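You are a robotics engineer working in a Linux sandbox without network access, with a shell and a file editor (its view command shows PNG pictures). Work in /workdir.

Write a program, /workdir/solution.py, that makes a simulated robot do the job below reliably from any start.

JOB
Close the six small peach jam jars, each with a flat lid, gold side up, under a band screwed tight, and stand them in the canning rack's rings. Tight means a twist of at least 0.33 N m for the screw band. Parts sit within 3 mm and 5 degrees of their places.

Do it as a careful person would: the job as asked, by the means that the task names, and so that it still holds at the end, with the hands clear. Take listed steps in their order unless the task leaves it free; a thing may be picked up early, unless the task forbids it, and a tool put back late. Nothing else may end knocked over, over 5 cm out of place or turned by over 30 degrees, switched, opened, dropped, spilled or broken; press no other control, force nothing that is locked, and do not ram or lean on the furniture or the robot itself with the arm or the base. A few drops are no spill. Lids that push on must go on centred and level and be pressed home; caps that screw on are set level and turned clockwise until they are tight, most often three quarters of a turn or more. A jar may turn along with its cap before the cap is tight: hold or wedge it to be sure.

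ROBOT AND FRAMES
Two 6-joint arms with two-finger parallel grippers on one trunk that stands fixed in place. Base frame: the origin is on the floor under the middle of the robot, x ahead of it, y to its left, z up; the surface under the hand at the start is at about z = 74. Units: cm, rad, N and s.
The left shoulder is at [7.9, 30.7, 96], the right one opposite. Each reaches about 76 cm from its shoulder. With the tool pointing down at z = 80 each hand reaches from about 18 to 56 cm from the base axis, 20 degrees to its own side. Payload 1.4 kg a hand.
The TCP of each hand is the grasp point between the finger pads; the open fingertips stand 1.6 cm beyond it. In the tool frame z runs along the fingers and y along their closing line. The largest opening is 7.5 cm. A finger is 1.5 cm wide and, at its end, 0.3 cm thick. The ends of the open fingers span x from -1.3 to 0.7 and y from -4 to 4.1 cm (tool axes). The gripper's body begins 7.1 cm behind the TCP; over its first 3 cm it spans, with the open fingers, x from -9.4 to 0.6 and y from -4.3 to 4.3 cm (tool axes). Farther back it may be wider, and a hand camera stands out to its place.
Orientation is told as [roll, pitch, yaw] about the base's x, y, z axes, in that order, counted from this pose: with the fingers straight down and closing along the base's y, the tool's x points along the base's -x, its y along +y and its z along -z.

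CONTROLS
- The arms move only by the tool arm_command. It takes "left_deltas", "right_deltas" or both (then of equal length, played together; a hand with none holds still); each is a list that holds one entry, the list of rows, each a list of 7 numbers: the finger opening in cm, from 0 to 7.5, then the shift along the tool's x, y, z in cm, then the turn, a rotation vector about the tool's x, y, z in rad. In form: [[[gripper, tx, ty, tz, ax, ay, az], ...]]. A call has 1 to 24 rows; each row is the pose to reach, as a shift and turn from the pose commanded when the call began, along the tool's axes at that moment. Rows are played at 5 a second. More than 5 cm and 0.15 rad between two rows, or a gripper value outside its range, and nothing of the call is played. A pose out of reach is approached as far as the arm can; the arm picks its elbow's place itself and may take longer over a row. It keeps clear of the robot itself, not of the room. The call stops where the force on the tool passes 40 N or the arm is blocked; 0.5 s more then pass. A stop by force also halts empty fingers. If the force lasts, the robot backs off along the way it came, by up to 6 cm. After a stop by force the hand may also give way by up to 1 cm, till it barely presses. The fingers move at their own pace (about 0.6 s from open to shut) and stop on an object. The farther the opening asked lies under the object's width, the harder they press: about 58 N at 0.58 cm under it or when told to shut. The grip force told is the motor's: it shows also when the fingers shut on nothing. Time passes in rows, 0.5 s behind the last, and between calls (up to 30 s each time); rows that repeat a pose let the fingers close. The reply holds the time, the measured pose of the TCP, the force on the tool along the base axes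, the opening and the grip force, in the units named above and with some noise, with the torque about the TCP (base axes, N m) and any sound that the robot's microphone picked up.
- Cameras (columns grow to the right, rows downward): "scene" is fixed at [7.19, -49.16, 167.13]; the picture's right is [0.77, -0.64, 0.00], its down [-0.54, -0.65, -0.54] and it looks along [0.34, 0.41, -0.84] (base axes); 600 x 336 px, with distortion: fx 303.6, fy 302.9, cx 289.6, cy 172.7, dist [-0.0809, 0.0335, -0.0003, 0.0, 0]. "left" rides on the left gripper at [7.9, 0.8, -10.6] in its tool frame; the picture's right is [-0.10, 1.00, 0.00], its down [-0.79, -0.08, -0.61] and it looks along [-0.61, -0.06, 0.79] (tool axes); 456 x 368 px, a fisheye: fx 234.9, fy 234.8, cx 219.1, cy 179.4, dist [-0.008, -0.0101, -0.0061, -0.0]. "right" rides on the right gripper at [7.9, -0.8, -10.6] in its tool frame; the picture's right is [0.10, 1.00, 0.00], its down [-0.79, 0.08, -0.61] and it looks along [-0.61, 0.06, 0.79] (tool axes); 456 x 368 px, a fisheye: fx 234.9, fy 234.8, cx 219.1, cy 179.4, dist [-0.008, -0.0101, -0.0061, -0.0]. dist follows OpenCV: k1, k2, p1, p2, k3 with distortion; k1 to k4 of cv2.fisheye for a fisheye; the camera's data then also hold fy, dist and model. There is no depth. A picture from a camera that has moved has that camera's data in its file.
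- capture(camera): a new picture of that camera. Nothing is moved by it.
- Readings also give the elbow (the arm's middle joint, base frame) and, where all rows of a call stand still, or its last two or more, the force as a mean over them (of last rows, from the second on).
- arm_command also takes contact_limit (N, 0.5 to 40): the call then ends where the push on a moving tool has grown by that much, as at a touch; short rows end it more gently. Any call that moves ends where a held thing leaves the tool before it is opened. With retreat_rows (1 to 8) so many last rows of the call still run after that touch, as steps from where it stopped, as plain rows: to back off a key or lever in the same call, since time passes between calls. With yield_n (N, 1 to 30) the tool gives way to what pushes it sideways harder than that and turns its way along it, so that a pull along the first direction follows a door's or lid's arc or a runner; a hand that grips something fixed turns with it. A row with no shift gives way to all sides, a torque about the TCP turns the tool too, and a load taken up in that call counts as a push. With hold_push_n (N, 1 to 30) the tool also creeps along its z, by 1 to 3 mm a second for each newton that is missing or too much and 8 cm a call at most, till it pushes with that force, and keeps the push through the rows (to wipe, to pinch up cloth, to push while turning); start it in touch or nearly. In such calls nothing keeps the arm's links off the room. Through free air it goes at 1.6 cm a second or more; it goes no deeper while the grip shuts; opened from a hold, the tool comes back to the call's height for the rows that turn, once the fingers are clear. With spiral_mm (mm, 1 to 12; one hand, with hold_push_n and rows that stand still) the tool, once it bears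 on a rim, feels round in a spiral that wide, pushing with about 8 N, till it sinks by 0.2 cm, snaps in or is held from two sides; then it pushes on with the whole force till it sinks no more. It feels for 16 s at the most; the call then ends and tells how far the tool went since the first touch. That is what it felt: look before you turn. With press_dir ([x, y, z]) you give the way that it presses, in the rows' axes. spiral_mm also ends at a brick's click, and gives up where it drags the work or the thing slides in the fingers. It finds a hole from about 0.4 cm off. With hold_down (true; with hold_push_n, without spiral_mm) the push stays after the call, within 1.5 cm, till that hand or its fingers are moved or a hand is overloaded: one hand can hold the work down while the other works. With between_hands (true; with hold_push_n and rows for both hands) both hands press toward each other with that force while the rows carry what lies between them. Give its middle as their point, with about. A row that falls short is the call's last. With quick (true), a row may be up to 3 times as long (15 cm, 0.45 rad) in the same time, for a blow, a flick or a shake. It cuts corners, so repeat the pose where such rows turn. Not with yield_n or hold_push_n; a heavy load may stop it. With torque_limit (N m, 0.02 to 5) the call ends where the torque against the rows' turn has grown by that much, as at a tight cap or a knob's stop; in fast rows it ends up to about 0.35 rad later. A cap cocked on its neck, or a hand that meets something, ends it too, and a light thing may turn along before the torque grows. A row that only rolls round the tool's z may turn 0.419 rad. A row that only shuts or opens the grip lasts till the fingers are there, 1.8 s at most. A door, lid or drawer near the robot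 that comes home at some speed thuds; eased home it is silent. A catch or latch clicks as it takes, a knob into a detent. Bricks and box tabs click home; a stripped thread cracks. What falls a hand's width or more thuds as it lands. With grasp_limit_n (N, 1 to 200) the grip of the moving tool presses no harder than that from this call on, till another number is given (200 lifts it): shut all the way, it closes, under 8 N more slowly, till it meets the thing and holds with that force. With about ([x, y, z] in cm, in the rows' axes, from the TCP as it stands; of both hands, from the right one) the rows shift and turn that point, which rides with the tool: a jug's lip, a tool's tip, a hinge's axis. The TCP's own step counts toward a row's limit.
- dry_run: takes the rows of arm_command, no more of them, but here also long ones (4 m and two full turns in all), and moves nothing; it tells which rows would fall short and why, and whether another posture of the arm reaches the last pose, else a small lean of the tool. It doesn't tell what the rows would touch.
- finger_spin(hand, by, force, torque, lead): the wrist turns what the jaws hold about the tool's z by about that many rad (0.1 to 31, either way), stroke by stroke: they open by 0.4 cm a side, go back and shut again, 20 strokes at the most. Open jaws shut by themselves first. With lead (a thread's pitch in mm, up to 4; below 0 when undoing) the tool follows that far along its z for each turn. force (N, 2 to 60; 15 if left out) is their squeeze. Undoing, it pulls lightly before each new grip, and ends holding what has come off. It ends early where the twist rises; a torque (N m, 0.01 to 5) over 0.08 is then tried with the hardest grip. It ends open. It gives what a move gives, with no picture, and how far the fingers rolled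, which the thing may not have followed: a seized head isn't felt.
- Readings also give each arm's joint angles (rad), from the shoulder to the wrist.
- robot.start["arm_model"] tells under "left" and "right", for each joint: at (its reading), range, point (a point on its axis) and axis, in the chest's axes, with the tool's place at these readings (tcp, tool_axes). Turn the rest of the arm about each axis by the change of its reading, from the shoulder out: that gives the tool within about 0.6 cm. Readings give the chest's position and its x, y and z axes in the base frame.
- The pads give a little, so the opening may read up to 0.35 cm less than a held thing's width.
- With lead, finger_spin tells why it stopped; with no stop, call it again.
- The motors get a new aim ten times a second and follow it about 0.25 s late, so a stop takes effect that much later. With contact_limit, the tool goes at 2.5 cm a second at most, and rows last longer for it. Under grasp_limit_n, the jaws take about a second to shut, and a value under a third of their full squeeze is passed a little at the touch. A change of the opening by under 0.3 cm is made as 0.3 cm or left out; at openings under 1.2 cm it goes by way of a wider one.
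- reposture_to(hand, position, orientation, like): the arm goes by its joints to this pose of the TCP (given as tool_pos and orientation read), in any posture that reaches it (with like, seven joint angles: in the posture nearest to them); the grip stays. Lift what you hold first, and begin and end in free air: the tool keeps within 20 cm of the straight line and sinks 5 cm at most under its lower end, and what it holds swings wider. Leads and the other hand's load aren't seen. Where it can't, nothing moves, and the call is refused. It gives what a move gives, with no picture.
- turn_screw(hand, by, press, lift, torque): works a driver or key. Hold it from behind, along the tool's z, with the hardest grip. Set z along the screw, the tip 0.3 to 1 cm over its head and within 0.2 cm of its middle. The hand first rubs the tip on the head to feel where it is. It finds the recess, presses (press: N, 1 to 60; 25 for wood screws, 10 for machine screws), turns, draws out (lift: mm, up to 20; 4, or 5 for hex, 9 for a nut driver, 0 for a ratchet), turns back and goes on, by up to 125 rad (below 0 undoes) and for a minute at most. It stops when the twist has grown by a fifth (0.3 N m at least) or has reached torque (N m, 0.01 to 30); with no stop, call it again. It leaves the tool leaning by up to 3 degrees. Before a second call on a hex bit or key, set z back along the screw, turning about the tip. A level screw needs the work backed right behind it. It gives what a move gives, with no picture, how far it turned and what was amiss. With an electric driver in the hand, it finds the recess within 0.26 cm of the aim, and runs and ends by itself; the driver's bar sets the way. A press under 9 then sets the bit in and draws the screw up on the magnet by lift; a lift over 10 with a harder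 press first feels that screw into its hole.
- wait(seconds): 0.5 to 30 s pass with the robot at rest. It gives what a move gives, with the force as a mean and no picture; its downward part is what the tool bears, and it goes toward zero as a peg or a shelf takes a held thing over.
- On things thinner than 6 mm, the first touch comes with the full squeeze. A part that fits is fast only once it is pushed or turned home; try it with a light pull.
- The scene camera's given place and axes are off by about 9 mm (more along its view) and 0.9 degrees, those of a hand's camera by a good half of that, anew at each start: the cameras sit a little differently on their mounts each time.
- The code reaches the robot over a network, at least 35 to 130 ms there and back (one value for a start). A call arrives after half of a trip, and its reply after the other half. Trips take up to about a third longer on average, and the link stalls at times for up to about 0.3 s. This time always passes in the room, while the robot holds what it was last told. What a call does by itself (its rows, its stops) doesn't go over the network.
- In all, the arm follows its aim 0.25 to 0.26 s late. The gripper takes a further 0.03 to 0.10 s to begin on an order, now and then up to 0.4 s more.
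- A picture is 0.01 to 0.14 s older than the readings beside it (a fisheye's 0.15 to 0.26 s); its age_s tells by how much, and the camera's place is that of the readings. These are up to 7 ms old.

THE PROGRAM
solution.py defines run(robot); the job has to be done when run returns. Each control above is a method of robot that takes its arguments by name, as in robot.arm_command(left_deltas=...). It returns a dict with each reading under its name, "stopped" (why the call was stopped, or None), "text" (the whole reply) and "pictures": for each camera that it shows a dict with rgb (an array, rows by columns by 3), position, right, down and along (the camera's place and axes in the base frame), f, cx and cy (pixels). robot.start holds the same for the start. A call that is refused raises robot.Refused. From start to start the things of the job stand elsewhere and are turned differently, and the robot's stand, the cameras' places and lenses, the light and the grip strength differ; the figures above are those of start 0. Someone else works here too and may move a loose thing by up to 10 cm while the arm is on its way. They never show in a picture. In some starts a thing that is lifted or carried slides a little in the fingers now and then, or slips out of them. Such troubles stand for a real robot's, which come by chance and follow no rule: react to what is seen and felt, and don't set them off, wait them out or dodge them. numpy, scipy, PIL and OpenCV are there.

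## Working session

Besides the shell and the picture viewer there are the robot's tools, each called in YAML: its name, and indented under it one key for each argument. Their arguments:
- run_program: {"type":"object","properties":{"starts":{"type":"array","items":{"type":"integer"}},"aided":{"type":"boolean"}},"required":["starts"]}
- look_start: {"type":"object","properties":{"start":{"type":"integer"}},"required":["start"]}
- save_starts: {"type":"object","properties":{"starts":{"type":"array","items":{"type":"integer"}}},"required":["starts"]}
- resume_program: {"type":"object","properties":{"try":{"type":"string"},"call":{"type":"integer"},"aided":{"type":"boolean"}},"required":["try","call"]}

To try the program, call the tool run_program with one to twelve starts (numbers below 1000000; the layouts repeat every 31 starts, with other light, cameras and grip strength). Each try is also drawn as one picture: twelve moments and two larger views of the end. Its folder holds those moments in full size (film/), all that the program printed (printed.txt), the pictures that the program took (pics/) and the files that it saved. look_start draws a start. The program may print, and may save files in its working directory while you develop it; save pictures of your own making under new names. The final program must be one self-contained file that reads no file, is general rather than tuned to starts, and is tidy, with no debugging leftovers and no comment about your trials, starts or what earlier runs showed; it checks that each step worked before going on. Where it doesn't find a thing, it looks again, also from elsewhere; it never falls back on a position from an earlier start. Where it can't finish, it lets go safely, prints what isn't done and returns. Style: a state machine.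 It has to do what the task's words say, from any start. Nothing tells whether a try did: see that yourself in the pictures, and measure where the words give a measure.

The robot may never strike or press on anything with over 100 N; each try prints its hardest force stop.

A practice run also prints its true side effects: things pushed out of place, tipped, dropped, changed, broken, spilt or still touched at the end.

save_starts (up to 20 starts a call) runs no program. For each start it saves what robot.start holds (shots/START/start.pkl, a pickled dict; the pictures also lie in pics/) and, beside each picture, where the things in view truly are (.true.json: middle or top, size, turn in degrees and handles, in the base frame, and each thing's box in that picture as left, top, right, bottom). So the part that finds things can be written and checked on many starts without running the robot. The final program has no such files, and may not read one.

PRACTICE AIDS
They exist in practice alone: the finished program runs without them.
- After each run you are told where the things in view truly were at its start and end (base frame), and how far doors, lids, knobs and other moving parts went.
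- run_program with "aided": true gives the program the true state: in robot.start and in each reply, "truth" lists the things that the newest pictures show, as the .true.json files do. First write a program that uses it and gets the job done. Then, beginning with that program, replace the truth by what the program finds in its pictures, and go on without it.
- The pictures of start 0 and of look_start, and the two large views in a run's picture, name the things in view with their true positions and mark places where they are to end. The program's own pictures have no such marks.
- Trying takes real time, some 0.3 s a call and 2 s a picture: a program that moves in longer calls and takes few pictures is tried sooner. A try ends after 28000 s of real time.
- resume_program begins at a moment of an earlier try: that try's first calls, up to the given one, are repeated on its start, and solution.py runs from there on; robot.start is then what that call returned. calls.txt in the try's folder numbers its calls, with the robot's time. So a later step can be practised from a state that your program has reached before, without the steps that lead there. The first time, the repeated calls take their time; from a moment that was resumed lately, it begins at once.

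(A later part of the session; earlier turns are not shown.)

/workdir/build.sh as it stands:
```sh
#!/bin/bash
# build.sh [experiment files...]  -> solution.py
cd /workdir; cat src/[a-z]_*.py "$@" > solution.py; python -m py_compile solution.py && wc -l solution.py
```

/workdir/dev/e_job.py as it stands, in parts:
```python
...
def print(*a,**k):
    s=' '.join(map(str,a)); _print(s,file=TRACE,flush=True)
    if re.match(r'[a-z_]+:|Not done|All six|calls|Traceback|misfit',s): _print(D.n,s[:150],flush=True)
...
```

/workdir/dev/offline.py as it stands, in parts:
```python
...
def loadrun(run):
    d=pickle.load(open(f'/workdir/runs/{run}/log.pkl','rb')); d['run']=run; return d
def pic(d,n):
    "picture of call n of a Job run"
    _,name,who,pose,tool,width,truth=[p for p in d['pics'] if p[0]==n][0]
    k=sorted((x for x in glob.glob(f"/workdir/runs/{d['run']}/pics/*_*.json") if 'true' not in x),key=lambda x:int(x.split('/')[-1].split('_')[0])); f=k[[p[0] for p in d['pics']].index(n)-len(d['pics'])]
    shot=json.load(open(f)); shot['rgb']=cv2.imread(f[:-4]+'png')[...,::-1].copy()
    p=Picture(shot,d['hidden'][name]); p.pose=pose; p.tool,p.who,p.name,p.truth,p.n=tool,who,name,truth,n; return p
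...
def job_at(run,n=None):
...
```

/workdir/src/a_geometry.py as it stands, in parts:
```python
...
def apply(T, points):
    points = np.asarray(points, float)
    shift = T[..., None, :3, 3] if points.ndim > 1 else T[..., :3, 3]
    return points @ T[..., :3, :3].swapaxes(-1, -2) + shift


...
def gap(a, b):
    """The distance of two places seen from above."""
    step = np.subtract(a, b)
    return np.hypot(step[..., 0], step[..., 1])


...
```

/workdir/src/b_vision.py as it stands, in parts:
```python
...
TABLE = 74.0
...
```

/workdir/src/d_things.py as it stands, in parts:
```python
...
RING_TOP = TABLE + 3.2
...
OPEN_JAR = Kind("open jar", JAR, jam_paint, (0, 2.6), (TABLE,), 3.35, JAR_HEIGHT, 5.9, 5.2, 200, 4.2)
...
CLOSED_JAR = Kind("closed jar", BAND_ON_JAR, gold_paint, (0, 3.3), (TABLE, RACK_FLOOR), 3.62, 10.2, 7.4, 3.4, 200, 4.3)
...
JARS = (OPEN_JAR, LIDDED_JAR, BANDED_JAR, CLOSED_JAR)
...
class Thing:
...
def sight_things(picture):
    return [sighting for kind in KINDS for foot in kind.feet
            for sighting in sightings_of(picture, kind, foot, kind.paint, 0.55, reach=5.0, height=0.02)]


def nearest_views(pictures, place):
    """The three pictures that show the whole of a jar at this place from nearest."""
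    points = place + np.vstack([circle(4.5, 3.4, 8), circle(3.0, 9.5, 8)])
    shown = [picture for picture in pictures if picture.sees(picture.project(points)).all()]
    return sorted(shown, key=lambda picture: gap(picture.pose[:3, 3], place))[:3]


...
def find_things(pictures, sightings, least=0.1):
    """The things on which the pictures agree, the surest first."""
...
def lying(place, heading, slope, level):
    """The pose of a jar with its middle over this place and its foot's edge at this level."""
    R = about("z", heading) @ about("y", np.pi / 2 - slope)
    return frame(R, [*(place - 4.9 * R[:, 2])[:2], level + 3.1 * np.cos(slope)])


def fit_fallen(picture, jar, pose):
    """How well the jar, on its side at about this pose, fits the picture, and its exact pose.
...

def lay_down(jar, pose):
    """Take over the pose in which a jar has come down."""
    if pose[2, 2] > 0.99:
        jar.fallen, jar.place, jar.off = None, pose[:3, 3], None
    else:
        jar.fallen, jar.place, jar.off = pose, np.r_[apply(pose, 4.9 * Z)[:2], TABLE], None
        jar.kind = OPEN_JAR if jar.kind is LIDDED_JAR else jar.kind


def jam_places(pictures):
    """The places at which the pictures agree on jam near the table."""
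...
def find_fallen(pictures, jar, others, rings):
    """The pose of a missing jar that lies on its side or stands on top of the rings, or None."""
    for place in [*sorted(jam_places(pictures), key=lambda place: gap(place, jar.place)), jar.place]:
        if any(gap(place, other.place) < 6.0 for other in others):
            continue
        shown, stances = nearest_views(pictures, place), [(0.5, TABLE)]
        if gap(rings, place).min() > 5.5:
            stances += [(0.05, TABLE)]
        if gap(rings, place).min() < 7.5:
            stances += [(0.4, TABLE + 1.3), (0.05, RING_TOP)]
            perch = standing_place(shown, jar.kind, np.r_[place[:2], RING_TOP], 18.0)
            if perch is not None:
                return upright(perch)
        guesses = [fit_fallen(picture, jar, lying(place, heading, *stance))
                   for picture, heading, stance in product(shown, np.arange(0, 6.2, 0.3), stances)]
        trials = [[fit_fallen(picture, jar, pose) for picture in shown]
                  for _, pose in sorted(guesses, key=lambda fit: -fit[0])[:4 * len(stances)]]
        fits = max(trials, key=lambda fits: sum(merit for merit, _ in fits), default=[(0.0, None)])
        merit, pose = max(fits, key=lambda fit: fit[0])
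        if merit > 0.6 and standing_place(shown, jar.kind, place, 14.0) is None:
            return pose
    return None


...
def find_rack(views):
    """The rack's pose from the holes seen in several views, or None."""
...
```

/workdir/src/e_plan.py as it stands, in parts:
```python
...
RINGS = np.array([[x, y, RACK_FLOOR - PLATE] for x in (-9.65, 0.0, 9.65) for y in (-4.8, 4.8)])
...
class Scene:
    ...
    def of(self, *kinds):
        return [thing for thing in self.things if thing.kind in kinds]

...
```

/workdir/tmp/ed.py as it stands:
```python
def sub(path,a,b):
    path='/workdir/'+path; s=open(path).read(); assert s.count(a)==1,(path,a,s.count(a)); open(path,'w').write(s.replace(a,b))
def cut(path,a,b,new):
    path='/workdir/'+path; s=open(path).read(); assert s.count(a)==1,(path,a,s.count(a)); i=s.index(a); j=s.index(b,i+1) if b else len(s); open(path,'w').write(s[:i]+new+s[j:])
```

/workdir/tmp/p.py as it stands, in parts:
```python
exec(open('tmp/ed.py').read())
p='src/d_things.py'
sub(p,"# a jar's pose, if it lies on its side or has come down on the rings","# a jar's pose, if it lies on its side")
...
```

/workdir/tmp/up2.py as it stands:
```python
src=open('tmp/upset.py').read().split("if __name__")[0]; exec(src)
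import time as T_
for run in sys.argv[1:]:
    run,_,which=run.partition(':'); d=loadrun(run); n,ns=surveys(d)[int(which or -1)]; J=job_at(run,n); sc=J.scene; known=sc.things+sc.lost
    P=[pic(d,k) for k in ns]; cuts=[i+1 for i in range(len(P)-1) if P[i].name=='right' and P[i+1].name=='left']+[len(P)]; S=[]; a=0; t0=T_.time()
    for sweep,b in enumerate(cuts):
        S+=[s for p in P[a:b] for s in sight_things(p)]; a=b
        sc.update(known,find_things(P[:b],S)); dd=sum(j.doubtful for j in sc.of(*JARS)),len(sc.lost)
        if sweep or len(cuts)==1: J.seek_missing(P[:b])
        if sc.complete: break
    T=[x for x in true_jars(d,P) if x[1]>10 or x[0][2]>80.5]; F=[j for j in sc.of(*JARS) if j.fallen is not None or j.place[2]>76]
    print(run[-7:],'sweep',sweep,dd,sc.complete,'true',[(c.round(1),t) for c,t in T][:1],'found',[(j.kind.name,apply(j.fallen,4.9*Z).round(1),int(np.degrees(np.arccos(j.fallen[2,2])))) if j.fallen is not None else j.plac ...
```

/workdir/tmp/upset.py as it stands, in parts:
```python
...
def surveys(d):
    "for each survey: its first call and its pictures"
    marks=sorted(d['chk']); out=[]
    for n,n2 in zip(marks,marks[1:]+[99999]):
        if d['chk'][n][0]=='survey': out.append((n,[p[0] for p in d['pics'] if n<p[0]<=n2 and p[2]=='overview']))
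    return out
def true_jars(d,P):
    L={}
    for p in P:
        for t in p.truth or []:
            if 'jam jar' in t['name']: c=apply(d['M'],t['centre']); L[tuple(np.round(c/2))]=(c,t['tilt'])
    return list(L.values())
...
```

```bash
cd /workdir && cat tmp/upset.py | head -40; cat tmp/up3.py; grep -n "def fit_shape" -A62 src/b_vision.py
```

```text
exec(open('dev/offline.py').read())
def surveys(d):
    "for each survey: its first call and its pictures"
    marks=sorted(d['chk']); out=[]
    for n,n2 in zip(marks,marks[1:]+[99999]):
        if d['chk'][n][0]=='survey': out.append((n,[p[0] for p in d['pics'] if n<p[0]<=n2 and p[2]=='overview']))
    return out
def true_jars(d,P):
    L={}
    for p in P:
        for t in p.truth or []:
            if 'jam jar' in t['name']: c=apply(d['M'],t['centre']); L[tuple(np.round(c/2))]=(c,t['tilt'])
    return list(L.values())
def stand_score(P,kind,place):
    shown=[p for p in P if p.sees(p.project(place+circle(3.6,9.5,8))).all()]
    shown=sorted(shown,key=lambda p:gap(p.pose[:3,3],place))[:4]
    F=[fit_shape(p,kind.shape,upright(place),reach=6.0,height=0.4) for p in shown]
    return [(round(f.support,2),round(f.place[2]-place[2],1),round(float(gap(f.place,place)),1)) for f in F]
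if __name__=='__main__':
  for run in sys.argv[1:]:
    d=loadrun(run); S=surveys(d)
    for n,ns in S[-1:] if run[:3]=='058' else S[1:]:
        P=[pic(d,k) for k in ns]; T=true_jars(d,P)
        for t in find_things(P,[s for p in P for s in sight_things(p)]):
            if t.kind in JARS:
                c,tilt=min(T,key=lambda x:gap(x[0],t.place)); bad=tilt>10 or c[2]>80.5
                if bad or run[:3]!='058': print(run[-7:],n,'BAD' if bad else 'ok',t.kind.name[:6],t.place[2],'%.1f'%gap(c,t.place),' '.join('%.2f/%.1f/%.1f'%x for x in stand_score(P,t.kind,t.place)))
src=open('tmp/upset.py').read().split("if __name__")[0]; exec(src)
for run in sys.argv[1:]:
    run,_,which=run.partition(':'); d=loadrun(run); n,ns=surveys(d)[int(which or -1)]; J=job_at(run,n)
    P=[pic(d,k) for k in ns[:36]]; c,tilt=[x for x in true_jars(d,P) if x[1]>10 or x[0][2]>80.5][0]
    closed=any(j.kind is CLOSED_JAR and gap(j.place,c)<20 for j in J.scene.things); shape=CLOSED_ON_SIDE if closed else OPEN_ON_SIDE
    V=nearest_views(P,np.r_[c[:2],TABLE]); C=[pic(d,p[0]) for p in d['pics'] if p[2]=='script']
    def pose(h): R=about('z',h)@about('y',np.radians(tilt)); return frame(R,c-4.9*R[:,2])
    h=max(np.arange(0,6.28,0.15) if tilt>10 else [0],key=lambda h:sum(fit_shape(p,shape,pose(h),8.0,0.05,np.array([.1,.02])).support for p in V+C))
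    out=[]
    for p in V+C:
        f=fit_shape(p,shape,raised(pose(h),-0.8),12.0,0.6,np.array([.2,.08])); e=apply(f.pose,9*Z)-apply(pose(h),9*Z)
        out.append('%.2f z%.1f xy%.1f'%(f.support,e[2],np.hypot(*e[:2])))
    print(run[-7:],'C' if closed else 'O',tilt,' | '.join(out))
178:def fit_shape(picture, shape, start, reach=6.0, height=0.1, tilt=1e-4):
179-    """Fit a shape's contour to the picture; height and tilt tell how far these may be from the start's."""
180-    state = np.zeros(5)
181-
182-    def placed(x):
183-        return frame(start[:3, :3] @ rot([x[3], x[4], 0]), start[:3, 3] + x[:3])
184-
185-    for span, freedom in ((reach, None), (3.0, 0.3), (2.0, 1.0), (2.0, 1.0)):
186-        points, normals = contour(picture, shape, placed(state))
187-        pixels = picture.project(apply(placed(state), points))
188-        marks, offsets, seen = find_edges(picture, pixels, normals, span)
189-        distinct = marks.any(axis=1)
190-        if distinct.sum() < 10:
191-            return Fit(placed(state), seen.mean(), 0.0)
192-        J = np.stack([np.sum((picture.project(apply(placed(state + d), points)) - pixels) * normals, axis=1) / 1e-3
193-                      for d in 1e-3 * np.eye(5)], axis=1)
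194-        if freedom is None:
195-            state[:3] = best_shift(marks, J[:, :3], span, height)
196-            continue
197-        offsets = offsets[np.arange(len(J)), np.argmax(marks * np.exp(-0.5 * (offsets / span) ** 2), axis=1)]
198-        prior = 1 / np.r_[5.0, 5.0, height, np.full(2, freedom) * tilt]
199-        step = np.zeros(5)
200-        for width in (span / 2, 0.7, 0.5, 0.5):
201-            weight = distinct / (1 + ((offsets - J @ step) / width) ** 2) ** 2
202-            normal = J.T @ (J * weight[:, None]) + np.diag(prior ** 2)
203-            step = np.linalg.solve(normal, J.T @ (weight * offsets) - prior ** 2 * state)
204-        state += step
205-    tolerance = max(0.8, 0.07 * np.linalg.norm(J[:, :2], axis=1).max())
206-    agree = distinct & (np.abs(offsets - J @ step) < tolerance)
207-    return Fit(placed(state), seen.mean(), agree.sum() / max(seen.sum(), 1))
208-
209-
210-def dark_spots(picture):
211-    """Small dark spots on a light ground: their pixels, and their places if they are the rack's holes."""
212-    grey = cv2.GaussianBlur(picture.bright, (0, 0), 0.35)
213-    ground = cv2.morphologyEx(grey, cv2.MORPH_CLOSE, cv2.getStructuringElement(cv2.MORPH_ELLIPSE, (15, 15)))
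214-    depth = (ground - grey) / (ground + 0.03)
215-    dark, spots = (depth > 0.27) & (ground > 0.35) & picture.clear, []
216-    count, labels, boxes, _ = cv2.connectedComponentsWithStats(dark.astype(np.uint8))
217-    for i in range(1, count):
218-        x, y, w, h, area = boxes[i]
219-        if 3 <= area <= 170 and area >= 0.5 * w * h and max(w, h) <= min(17, 3 * min(w, h)) and min(x, y) >= 2:
220-            window = np.s_[y - 2:y + h + 2, x - 2:x + w + 2]
221-            own = cv2.dilate((labels[window] == i).astype(np.uint8), np.ones((3, 3), np.uint8))
222-            m = cv2.moments(np.clip(depth[window] - 0.14, 0, 0.3) * own)
223-            spots.append((x - 2 + m["m10"] / m["m00"], y - 2 + m["m01"] / m["m00"]))
224-    pixels = np.array(spots).reshape(-1, 2)
225-    places = picture.on_plane(pixels, PLATE)
226-    return pixels[np.isfinite(places[:, 0])], places[np.isfinite(places[:, 0])]
227-
228-
229-def find_holes(picture):
230-    """The rack's holes in view: their pixels, their whole-numbered places in the grid, and the grid's turn."""
231-    pixels, places = dark_spots(picture)
232-    places = places[:, :2]
233-    if len(places) < 20:
234-        return None
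235-    distances, nearest = cKDTree(places).query(places, 5)
236-    arms = places[nearest[:, 1:]] - places[:, None]
237-    phase = np.exp(4j * np.arctan2(arms[..., 1], arms[..., 0])).mean(axis=1)
238-    squareness = np.abs(phase) - np.abs(distances[:, 1:] / HOLE_PITCH - 1).max(axis=1)
239-    best = None
240-    for seed in np.argsort(-squareness)[:6]:
```

```bash
cd /workdir && cat > tmp/up4.py <<'E'
src=open('tmp/upset.py').read().split("if __name__")[0]; exec(src)
def desc(p): return '%s %d h%.2f'%(apply(p,4.9*Z).round(1),np.degrees(np.arccos(p[2,2])),np.arctan2(p[1,2],p[0,2]))
for run in sys.argv[1:]:
    run,_,which=run.partition(':'); d=loadrun(run); n,ns=surveys(d)[int(which or -1)]; J=job_at(run,n); sc=J.scene
    P=[pic(d,k) for k in ns[:36]]; c,tilt=[x for x in true_jars(d,P) if x[1]>10 or x[0][2]>80.5][0]
    jar=min(sc.of(*JARS),key=lambda j:gap(j.place,c)); place=min(jam_places(P),key=lambda p:gap(p,c)); print(run,c.round(1),tilt,jar.kind.name,place)
    shown=nearest_views(P,place); stances=[(0.5,TABLE),(0.4,TABLE+1.3),(0.05,RING_TOP)]
    guesses=[fit_fallen(p,jar,lying(place,h,*s)) for p,h,s in product(shown,np.arange(0,6.2,0.3),stances)]
    for m,pose in sorted(guesses,key=lambda f:-f[0])[:12]:
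        F=[fit_fallen(p,jar,pose) for p in shown]; T=np.array([f[1] for f in F])
        ends=np.array([apply(t,np.outer([0,9],Z)) for t in T])
        print('%.2f %s | %s | sum %.2f spread %.2f'%(m,desc(pose),' '.join('%.2f'%f[0] for f in F),sum(f[0] for f in F),np.linalg.norm(ends.std(axis=0),axis=1).mean()))
E
python tmp/up4.py 058_start10 058_start17 2>&1 | cut -c1-200
```

```text
058_start10 [47.2  3.8 80.4] 88 closed jar [50.   3.6 74. ]
0.59 [49.7  2.3 78.9] 63 h2.71 | 0.54 0.41 0.58 | sum 1.53 spread 0.22
0.54 [48.5  2.8 79.5] 70 h2.80 | 0.67 0.51 0.68 | sum 1.87 spread 0.35
0.52 [50.   2.9 79.5] 70 h2.95 | 0.37 0.53 0.45 | sum 1.35 spread 0.22
0.50 [50.   2.7 79.1] 61 h2.92 | 0.37 0.57 0.44 | sum 1.38 spread 0.26
0.48 [49.6  2.4 79.2] 58 h2.71 | 0.50 0.57 0.57 | sum 1.64 spread 0.34
0.47 [48.6  3.4 80.8] 82 h-0.05 | 0.57 0.32 0.52 | sum 1.40 spread 0.35
0.47 [50.3  2.5 80.4] 64 h2.69 | 0.51 0.39 0.44 | sum 1.33 spread 0.72
0.45 [48.5  3.2 80.4] 88 h2.75 | 0.65 0.69 0.60 | sum 1.94 spread 0.30
0.43 [49.2  2.5 79.2] 59 h0.22 | 0.42 0.27 0.41 | sum 1.10 spread 0.34
0.42 [49.8  3.9 80.5] 86 h-2.38 | 0.38 0.20 0.33 | sum 0.91 spread 0.92
0.41 [49.8  2.4 79.2] 60 h2.65 | 0.49 0.40 0.56 | sum 1.45 spread 0.23
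0.40 [49.1  2.4 78.9] 63 h-0.09 | 0.41 0.19 0.38 | sum 0.99 spread 0.78
058_start17 [50.4  2.5 80.4] 87 closed jar [52.4  1.2 74. ]
0.74 [50.7  2.3 80.6] 87 h1.83 | 0.75 0.69 0.70 | sum 2.14 spread 0.25
0.69 [50.6  2.3 81. ] 84 h1.84 | 0.75 0.70 0.81 | sum 2.26 spread 0.25
0.66 [50.5  2.5 80.6] 89 h1.82 | 0.76 0.68 0.68 | sum 2.11 spread 0.24
0.65 [50.7  1.8 80.4] 65 h2.12 | 0.39 0.48 0.65 | sum 1.52 spread 0.24
0.53 [50.9  2.3 80.7] 85 h2.08 | 0.51 0.54 0.58 | sum 1.63 spread 0.36
0.51 [52.4  1.7 79.8] 91 h1.48 | 0.50 0.47 0.37 | sum 1.35 spread 0.73
0.50 [51.7  2.3 80.2] 90 h2.10 | 0.56 0.60 0.65 | sum 1.81 spread 0.49
0.48 [52.4  2.6 80.6] 86 h1.48 | 0.50 0.45 0.34 | sum 1.29 spread 0.62
0.45 [51.   1.3 80.2] 66 h2.07 | 0.52 0.52 0.60 | sum 1.64 spread 0.18
0.44 [52.7  0.7 79.1] 61 h1.78 | 0.45 0.44 0.27 | sum 1.17 spread 0.50
0.42 [51.5  2.1 79.9] 69 h1.77 | 0.31 0.42 0.30 | sum 1.04 spread 0.32
0.41 [50.9  1.3 80.5] 88 h-1.20 | 0.42 0.41 0.10 | sum 0.92 spread 0.99
```

```bash
cd /workdir && python - <<'E'
exec(open('tmp/ed.py').read())
cut('src/d_things.py',"        guesses = [fit_fallen(picture, jar, lying(place, heading, *stance))","        if merit > 0.6 and standing_place",'''        guesses = [fit_fallen(picture, jar, lying(place, heading, *stance))
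                   for picture, heading, stance in product(shown, np.arange(0, 6.2, 0.3), stances)]
        for count in (5 * len(stances), 5, 3):
            guesses = [agreed_fit(shown, jar, pose) for _, pose in sorted(guesses, key=lambda fit: -fit[0])[:count]]
        merit, pose = max(guesses, key=lambda fit: fit[0], default=(0.0, None))
''')
sub('src/d_things.py',"        if merit > 0.6 and standing_place","        if merit > 0.52 and standing_place")
sub('src/d_things.py','''def lay_down(jar, pose):''','''def agreed_fit(pictures, jar, pose):
    """The mean merit of a fallen jar's fits in several pictures, and the pose of the best one."""
    fits = [fit_fallen(picture, jar, pose) for picture in pictures]
    return np.mean([merit for merit, _ in fits]), max(fits, key=lambda fit: fit[0])[1]


def lay_down(jar, pose):''')
E
grep -n "def find_fallen" -A26 src/d_things.py; cat tmp/fall.py | head -20
cp src/d_things.py /tmp/d_keep.py
sed -i 's/^        if merit > 0.52 and standing_place/        print("merit %.2f" % merit, place)\n        if merit > 0.52 and standing_place/' src/d_things.py; ./build.sh >/dev/null; cp /tmp/d_keep.py src/d_things.py
(python tmp/up2.py 058_start10 058_start4 058_start17 058_start9 058_start8 058_start16 > /tmp/o1 2>&1) & (python tmp/up2.py 056_start63:1 058_start0 058_start1 058_start2 058_start19 058_start5 058_start15 > /tmp/o2 2>&1); wait; cat /tmp/o1 /tmp/o2 | cut -c1-200
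```

```text
240:def find_fallen(pictures, jar, others, rings):
241-    """The pose of a missing jar that lies on its side or stands on top of the rings, or None."""
242-    for place in [*sorted(jam_places(pictures), key=lambda place: gap(place, jar.place)), jar.place]:
243-        if any(gap(place, other.place) < 6.0 for other in others):
244-            continue
245-        shown, stances = nearest_views(pictures, place), [(0.5, TABLE)]
246-        if gap(rings, place).min() > 5.5:
247-            stances += [(0.05, TABLE)]
248-        if gap(rings, place).min() < 7.5:
249-            stances += [(0.4, TABLE + 1.3), (0.05, RING_TOP)]
250-            perch = standing_place(shown, jar.kind, np.r_[place[:2], RING_TOP], 18.0)
251-            if perch is not None:
252-                return upright(perch)
253-        guesses = [fit_fallen(picture, jar, lying(place, heading, *stance))
254-                   for picture, heading, stance in product(shown, np.arange(0, 6.2, 0.3), stances)]
255-        for count in (5 * len(stances), 5, 3):
256-            guesses = [agreed_fit(shown, jar, pose) for _, pose in sorted(guesses, key=lambda fit: -fit[0])[:count]]
257-        merit, pose = max(guesses, key=lambda fit: fit[0], default=(0.0, None))
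258-        if merit > 0.52 and standing_place(shown, jar.kind, place, 14.0) is None:
259-            return pose
260-    return None
261-
262-
263-def rack_holes(picture):
264-    found = find_holes(picture)
265-    return np.empty((0, 3)) if found is None else picture.on_plane(found[0], PLATE)
266-
import sys; sys.path.insert(0,'/workdir/dev'); from offline import *
for run,a,b,kind,old in (('029_start12',413,452,CLOSED_JAR,(27.7,-10.2)),('027_start3',634,675,CLOSED_JAR,(33,-16)),('037_start12',449,490,CLOSED_JAR,(32.9,-5)),('042_start12',414,448,OPEN_JAR,(41.6,31.4)),('042_start12',460,495,OPEN_JAR,(41.6,31.4))):
    d=loadrun(run); P=[pic(d,p[0]) for p in d['pics'] if a<=p[0]<=b and p[2]=='overview']
    S=[s for p in P for s in sight_things(p)]; T=find_things(P,S); jar=Thing(kind,np.array([*old,TABLE]))
    t=time.process_time(); F=find_fallen(P,jar,[t for t in T if t.kind in JARS]); print(run,len(P),None if F is None else (apply(F,4.9*Z),F[:3,2],max(fit_fallen(p,jar,F)[0] for p in P)),'%.1f'%(time.process_time()-t),[t for p in P for t in [(apply(d['M'],t['centre']),t['tilt']) for t in p.truth if 'jam jar' in t['name'] and t['tilt']>30]][0])
d=loadrun('042_start12')
for n in (450,452,532,534): m,G=fit_fallen(pic(d,n),jar,F); print(n,m,apply(G,4.9*Z),G[:3,2])
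start10 sweep 1 (1, 0) True true [(array([47.2,  3.8, 80.4]), 88)] found [('closed jar', array([47.8,  3.3, 79.8]), 90)] 22s
_start4 sweep 1 (1, 0) True true [(array([55. , -0.3, 80.5]), 87)] found [('closed jar', array([55.1, -0.4, 80.3]), 88)] 25s
start17 sweep 1 (0, 1) True true [(array([50.4,  2.5, 80.4]), 87)] found [('closed jar', array([50.3,  2.5, 80.5]), 85)] 20s
_start9 sweep 0 (1, 0) True true [(array([49.7, 13.6, 80. ]), 56)] found [('open jar', array([50.1, 13.8, 79.9]), 50)] 19s
_start8 sweep 1 (0, 1) True true [(array([55.3,  6.3, 79.7]), 55)] found [('closed jar', array([55.3,  6.2, 79.5]), 56)] 22s
start16 sweep 1 (0, 1) True true [(array([50.2,  4.4, 79.6]), 54)] found [('closed jar', array([50.2,  4.2, 79.6]), 54)] 13s
start63 sweep 0 (1, 0) True true [(array([53.9,  9.3, 80. ]), 63)] found [('closed jar', array([54.2,  9.4, 80. ]), 66)] 18s
_start0 sweep 1 (0, 1) True true [(array([55.8,  7.9, 82.1]), 0)] found [array([55.7,  7.7, 77.2])] 27s
_start1 sweep 0 (1, 0) True true [(array([47.2, 13.8, 82.1]), 0)] found [array([47.2, 13.8, 77.2])] 4s
_start2 sweep 1 (0, 1) True true [(array([37.7, 13.2, 82.1]), 0)] found [array([37.7, 13.1, 77.2])] 9s
start19 sweep 1 (0, 1) True true [(array([42. ,  5.1, 82.1]), 0)] found [array([42. ,  5.2, 77.2])] 14s
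_start5 sweep 1 (0, 1) True true [(array([66.3,  1.6, 77.3]), 88)] found [('open jar', array([66.7,  1.3, 77.1]), 88)] 14s
start15 sweep 1 (1, 0) True true [(array([56.5,  1.4, 77.4]), 87)] found [('closed jar', array([56.7,  1.1, 77.1]), 89)] 16s
```

```bash
cd /workdir && cat > tmp/fall.py <<'E'
exec(open('dev/offline.py').read())
for run,a,b,kind,old in (('029_start12',413,452,CLOSED_JAR,(27.7,-10.2)),('027_start3',634,675,CLOSED_JAR,(33,-16)),('037_start12',449,490,CLOSED_JAR,(32.9,-5)),('042_start12',414,448,OPEN_JAR,(41.6,31.4)),('042_start12',460,495,OPEN_JAR,(41.6,31.4))):
    d=loadrun(run); P=[pic(d,p[0]) for p in d['pics'] if a<=p[0]<=b and p[2]=='overview']
    S=[s for p in P for s in sight_things(p)]; T=find_things(P,S); jar=Thing(kind,np.array([*old,TABLE]))
    rings=apply(find_rack([h for h in map(rack_holes,P) if len(h)]),RINGS)
    t=time.process_time(); F=find_fallen(P,jar,[t for t in T if t.kind in JARS and not t.doubtful],rings)
    print(run,len(P),None if F is None else (apply(F,4.9*Z).round(1),F[:3,2].round(2),round(agreed_fit(nearest_views(P,apply(F,4.9*Z)*[1,1,0]+TABLE*Z),jar,F)[0],2)),'%.1f'%(time.process_time()-t),[t for p in P for t in [(apply(d['M'],t['centre']).round(1),t['tilt']) for t in p.truth if 'jam jar' in t['name'] and t['tilt']>30]][0])
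E
python tmp/fall.py 2>&1 | cut -c1-220 &
cat > tmp/up5.py <<'E'
src=open('tmp/upset.py').read().split("if __name__")[0]; exec(src)
for run in sys.argv[1:]:
    run,_,which=run.partition(':'); d=loadrun(run); n,ns=surveys(d)[int(which or -1)]; J=job_at(run,n); sc=J.scene
    P=[pic(d,k) for k in ns[:36]]; c,tilt=[x for x in true_jars(d,P) if x[1]>10 or x[0][2]>80.5][0]
    jar=min(sc.of(*JARS),key=lambda j:gap(j.place,c)); log=[]; af=agreed_fit
    def agreed_fit(*a): r=af(*a); log.append(r[0]); return r
    F=find_fallen(P,jar,[j for j in sc.of(*JARS) if j is not jar],sc.rings); agreed_fit=af
    print(run,np.round(log[-3:],2),len(log))
E
python tmp/up5.py 058_start10 058_start4 058_start17 058_start9 058_start8 058_start16 058_start5 058_start15 056_start63:1 2>&1 | cut -c1-200; wait
```

```text
029_start12 18 (array([33.9, -5.9, 77.2]), array([0.62, 0.79, 0.01]), np.float64(0.92)) 4.8 (array([33.9, -6.1, 77.3]), 87)
027_start3 19 (array([ 39.9, -12.1,  76.6]), array([ 0.89,  0.45, -0.09]), np.float64(0.97)) 4.9 (array([ 39.8, -13.3,  77.4]), 87)
037_start12 15 (array([38.4, -5.5, 79.1]), array([ 0.87, -0.08,  0.49]), np.float64(0.77)) 4.8 (array([38.5, -5.5, 79. ]), 59)
042_start12 15 (array([47.2, 26.2, 77.2]), array([ 0.65, -0.76,  0.03]), np.float64(0.71)) 4.8 (array([47.1, 26.2, 77.3]), 88)
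042_start12 14 (array([47.3, 26. , 77.1]), array([ 0.69, -0.72, -0.  ]), np.float64(0.73)) 4.4 (array([47.2, 26.3, 77.3]), 88)
058_start10 [0.69 0.61 0.51] 23
058_start4 [0.93 0.92 0.93] 23
058_start17 [0.78 0.76 0.78] 23
058_start9 [0.64 0.65 0.64] 28
058_start8 [0.94 0.95 0.94] 23
058_start16 [0.9  0.89 0.8 ] 23
058_start5 [0.7  0.64 0.66] 18
058_start15 [0.95 0.96 0.96] 18
056_start63 [0.89 0.86 0.7 ] 28
```

```bash
cd /workdir && echo '{"cache":true,"extra":true,"max_calls":900,"max_setbacks":6,"script":"s_rackdrop.py","v":{"open":[0,2,5,9],"calls":260}}' > dev/cfg.json && ./build.sh dev/e_job.py
```

```text
2670 solution.py
```

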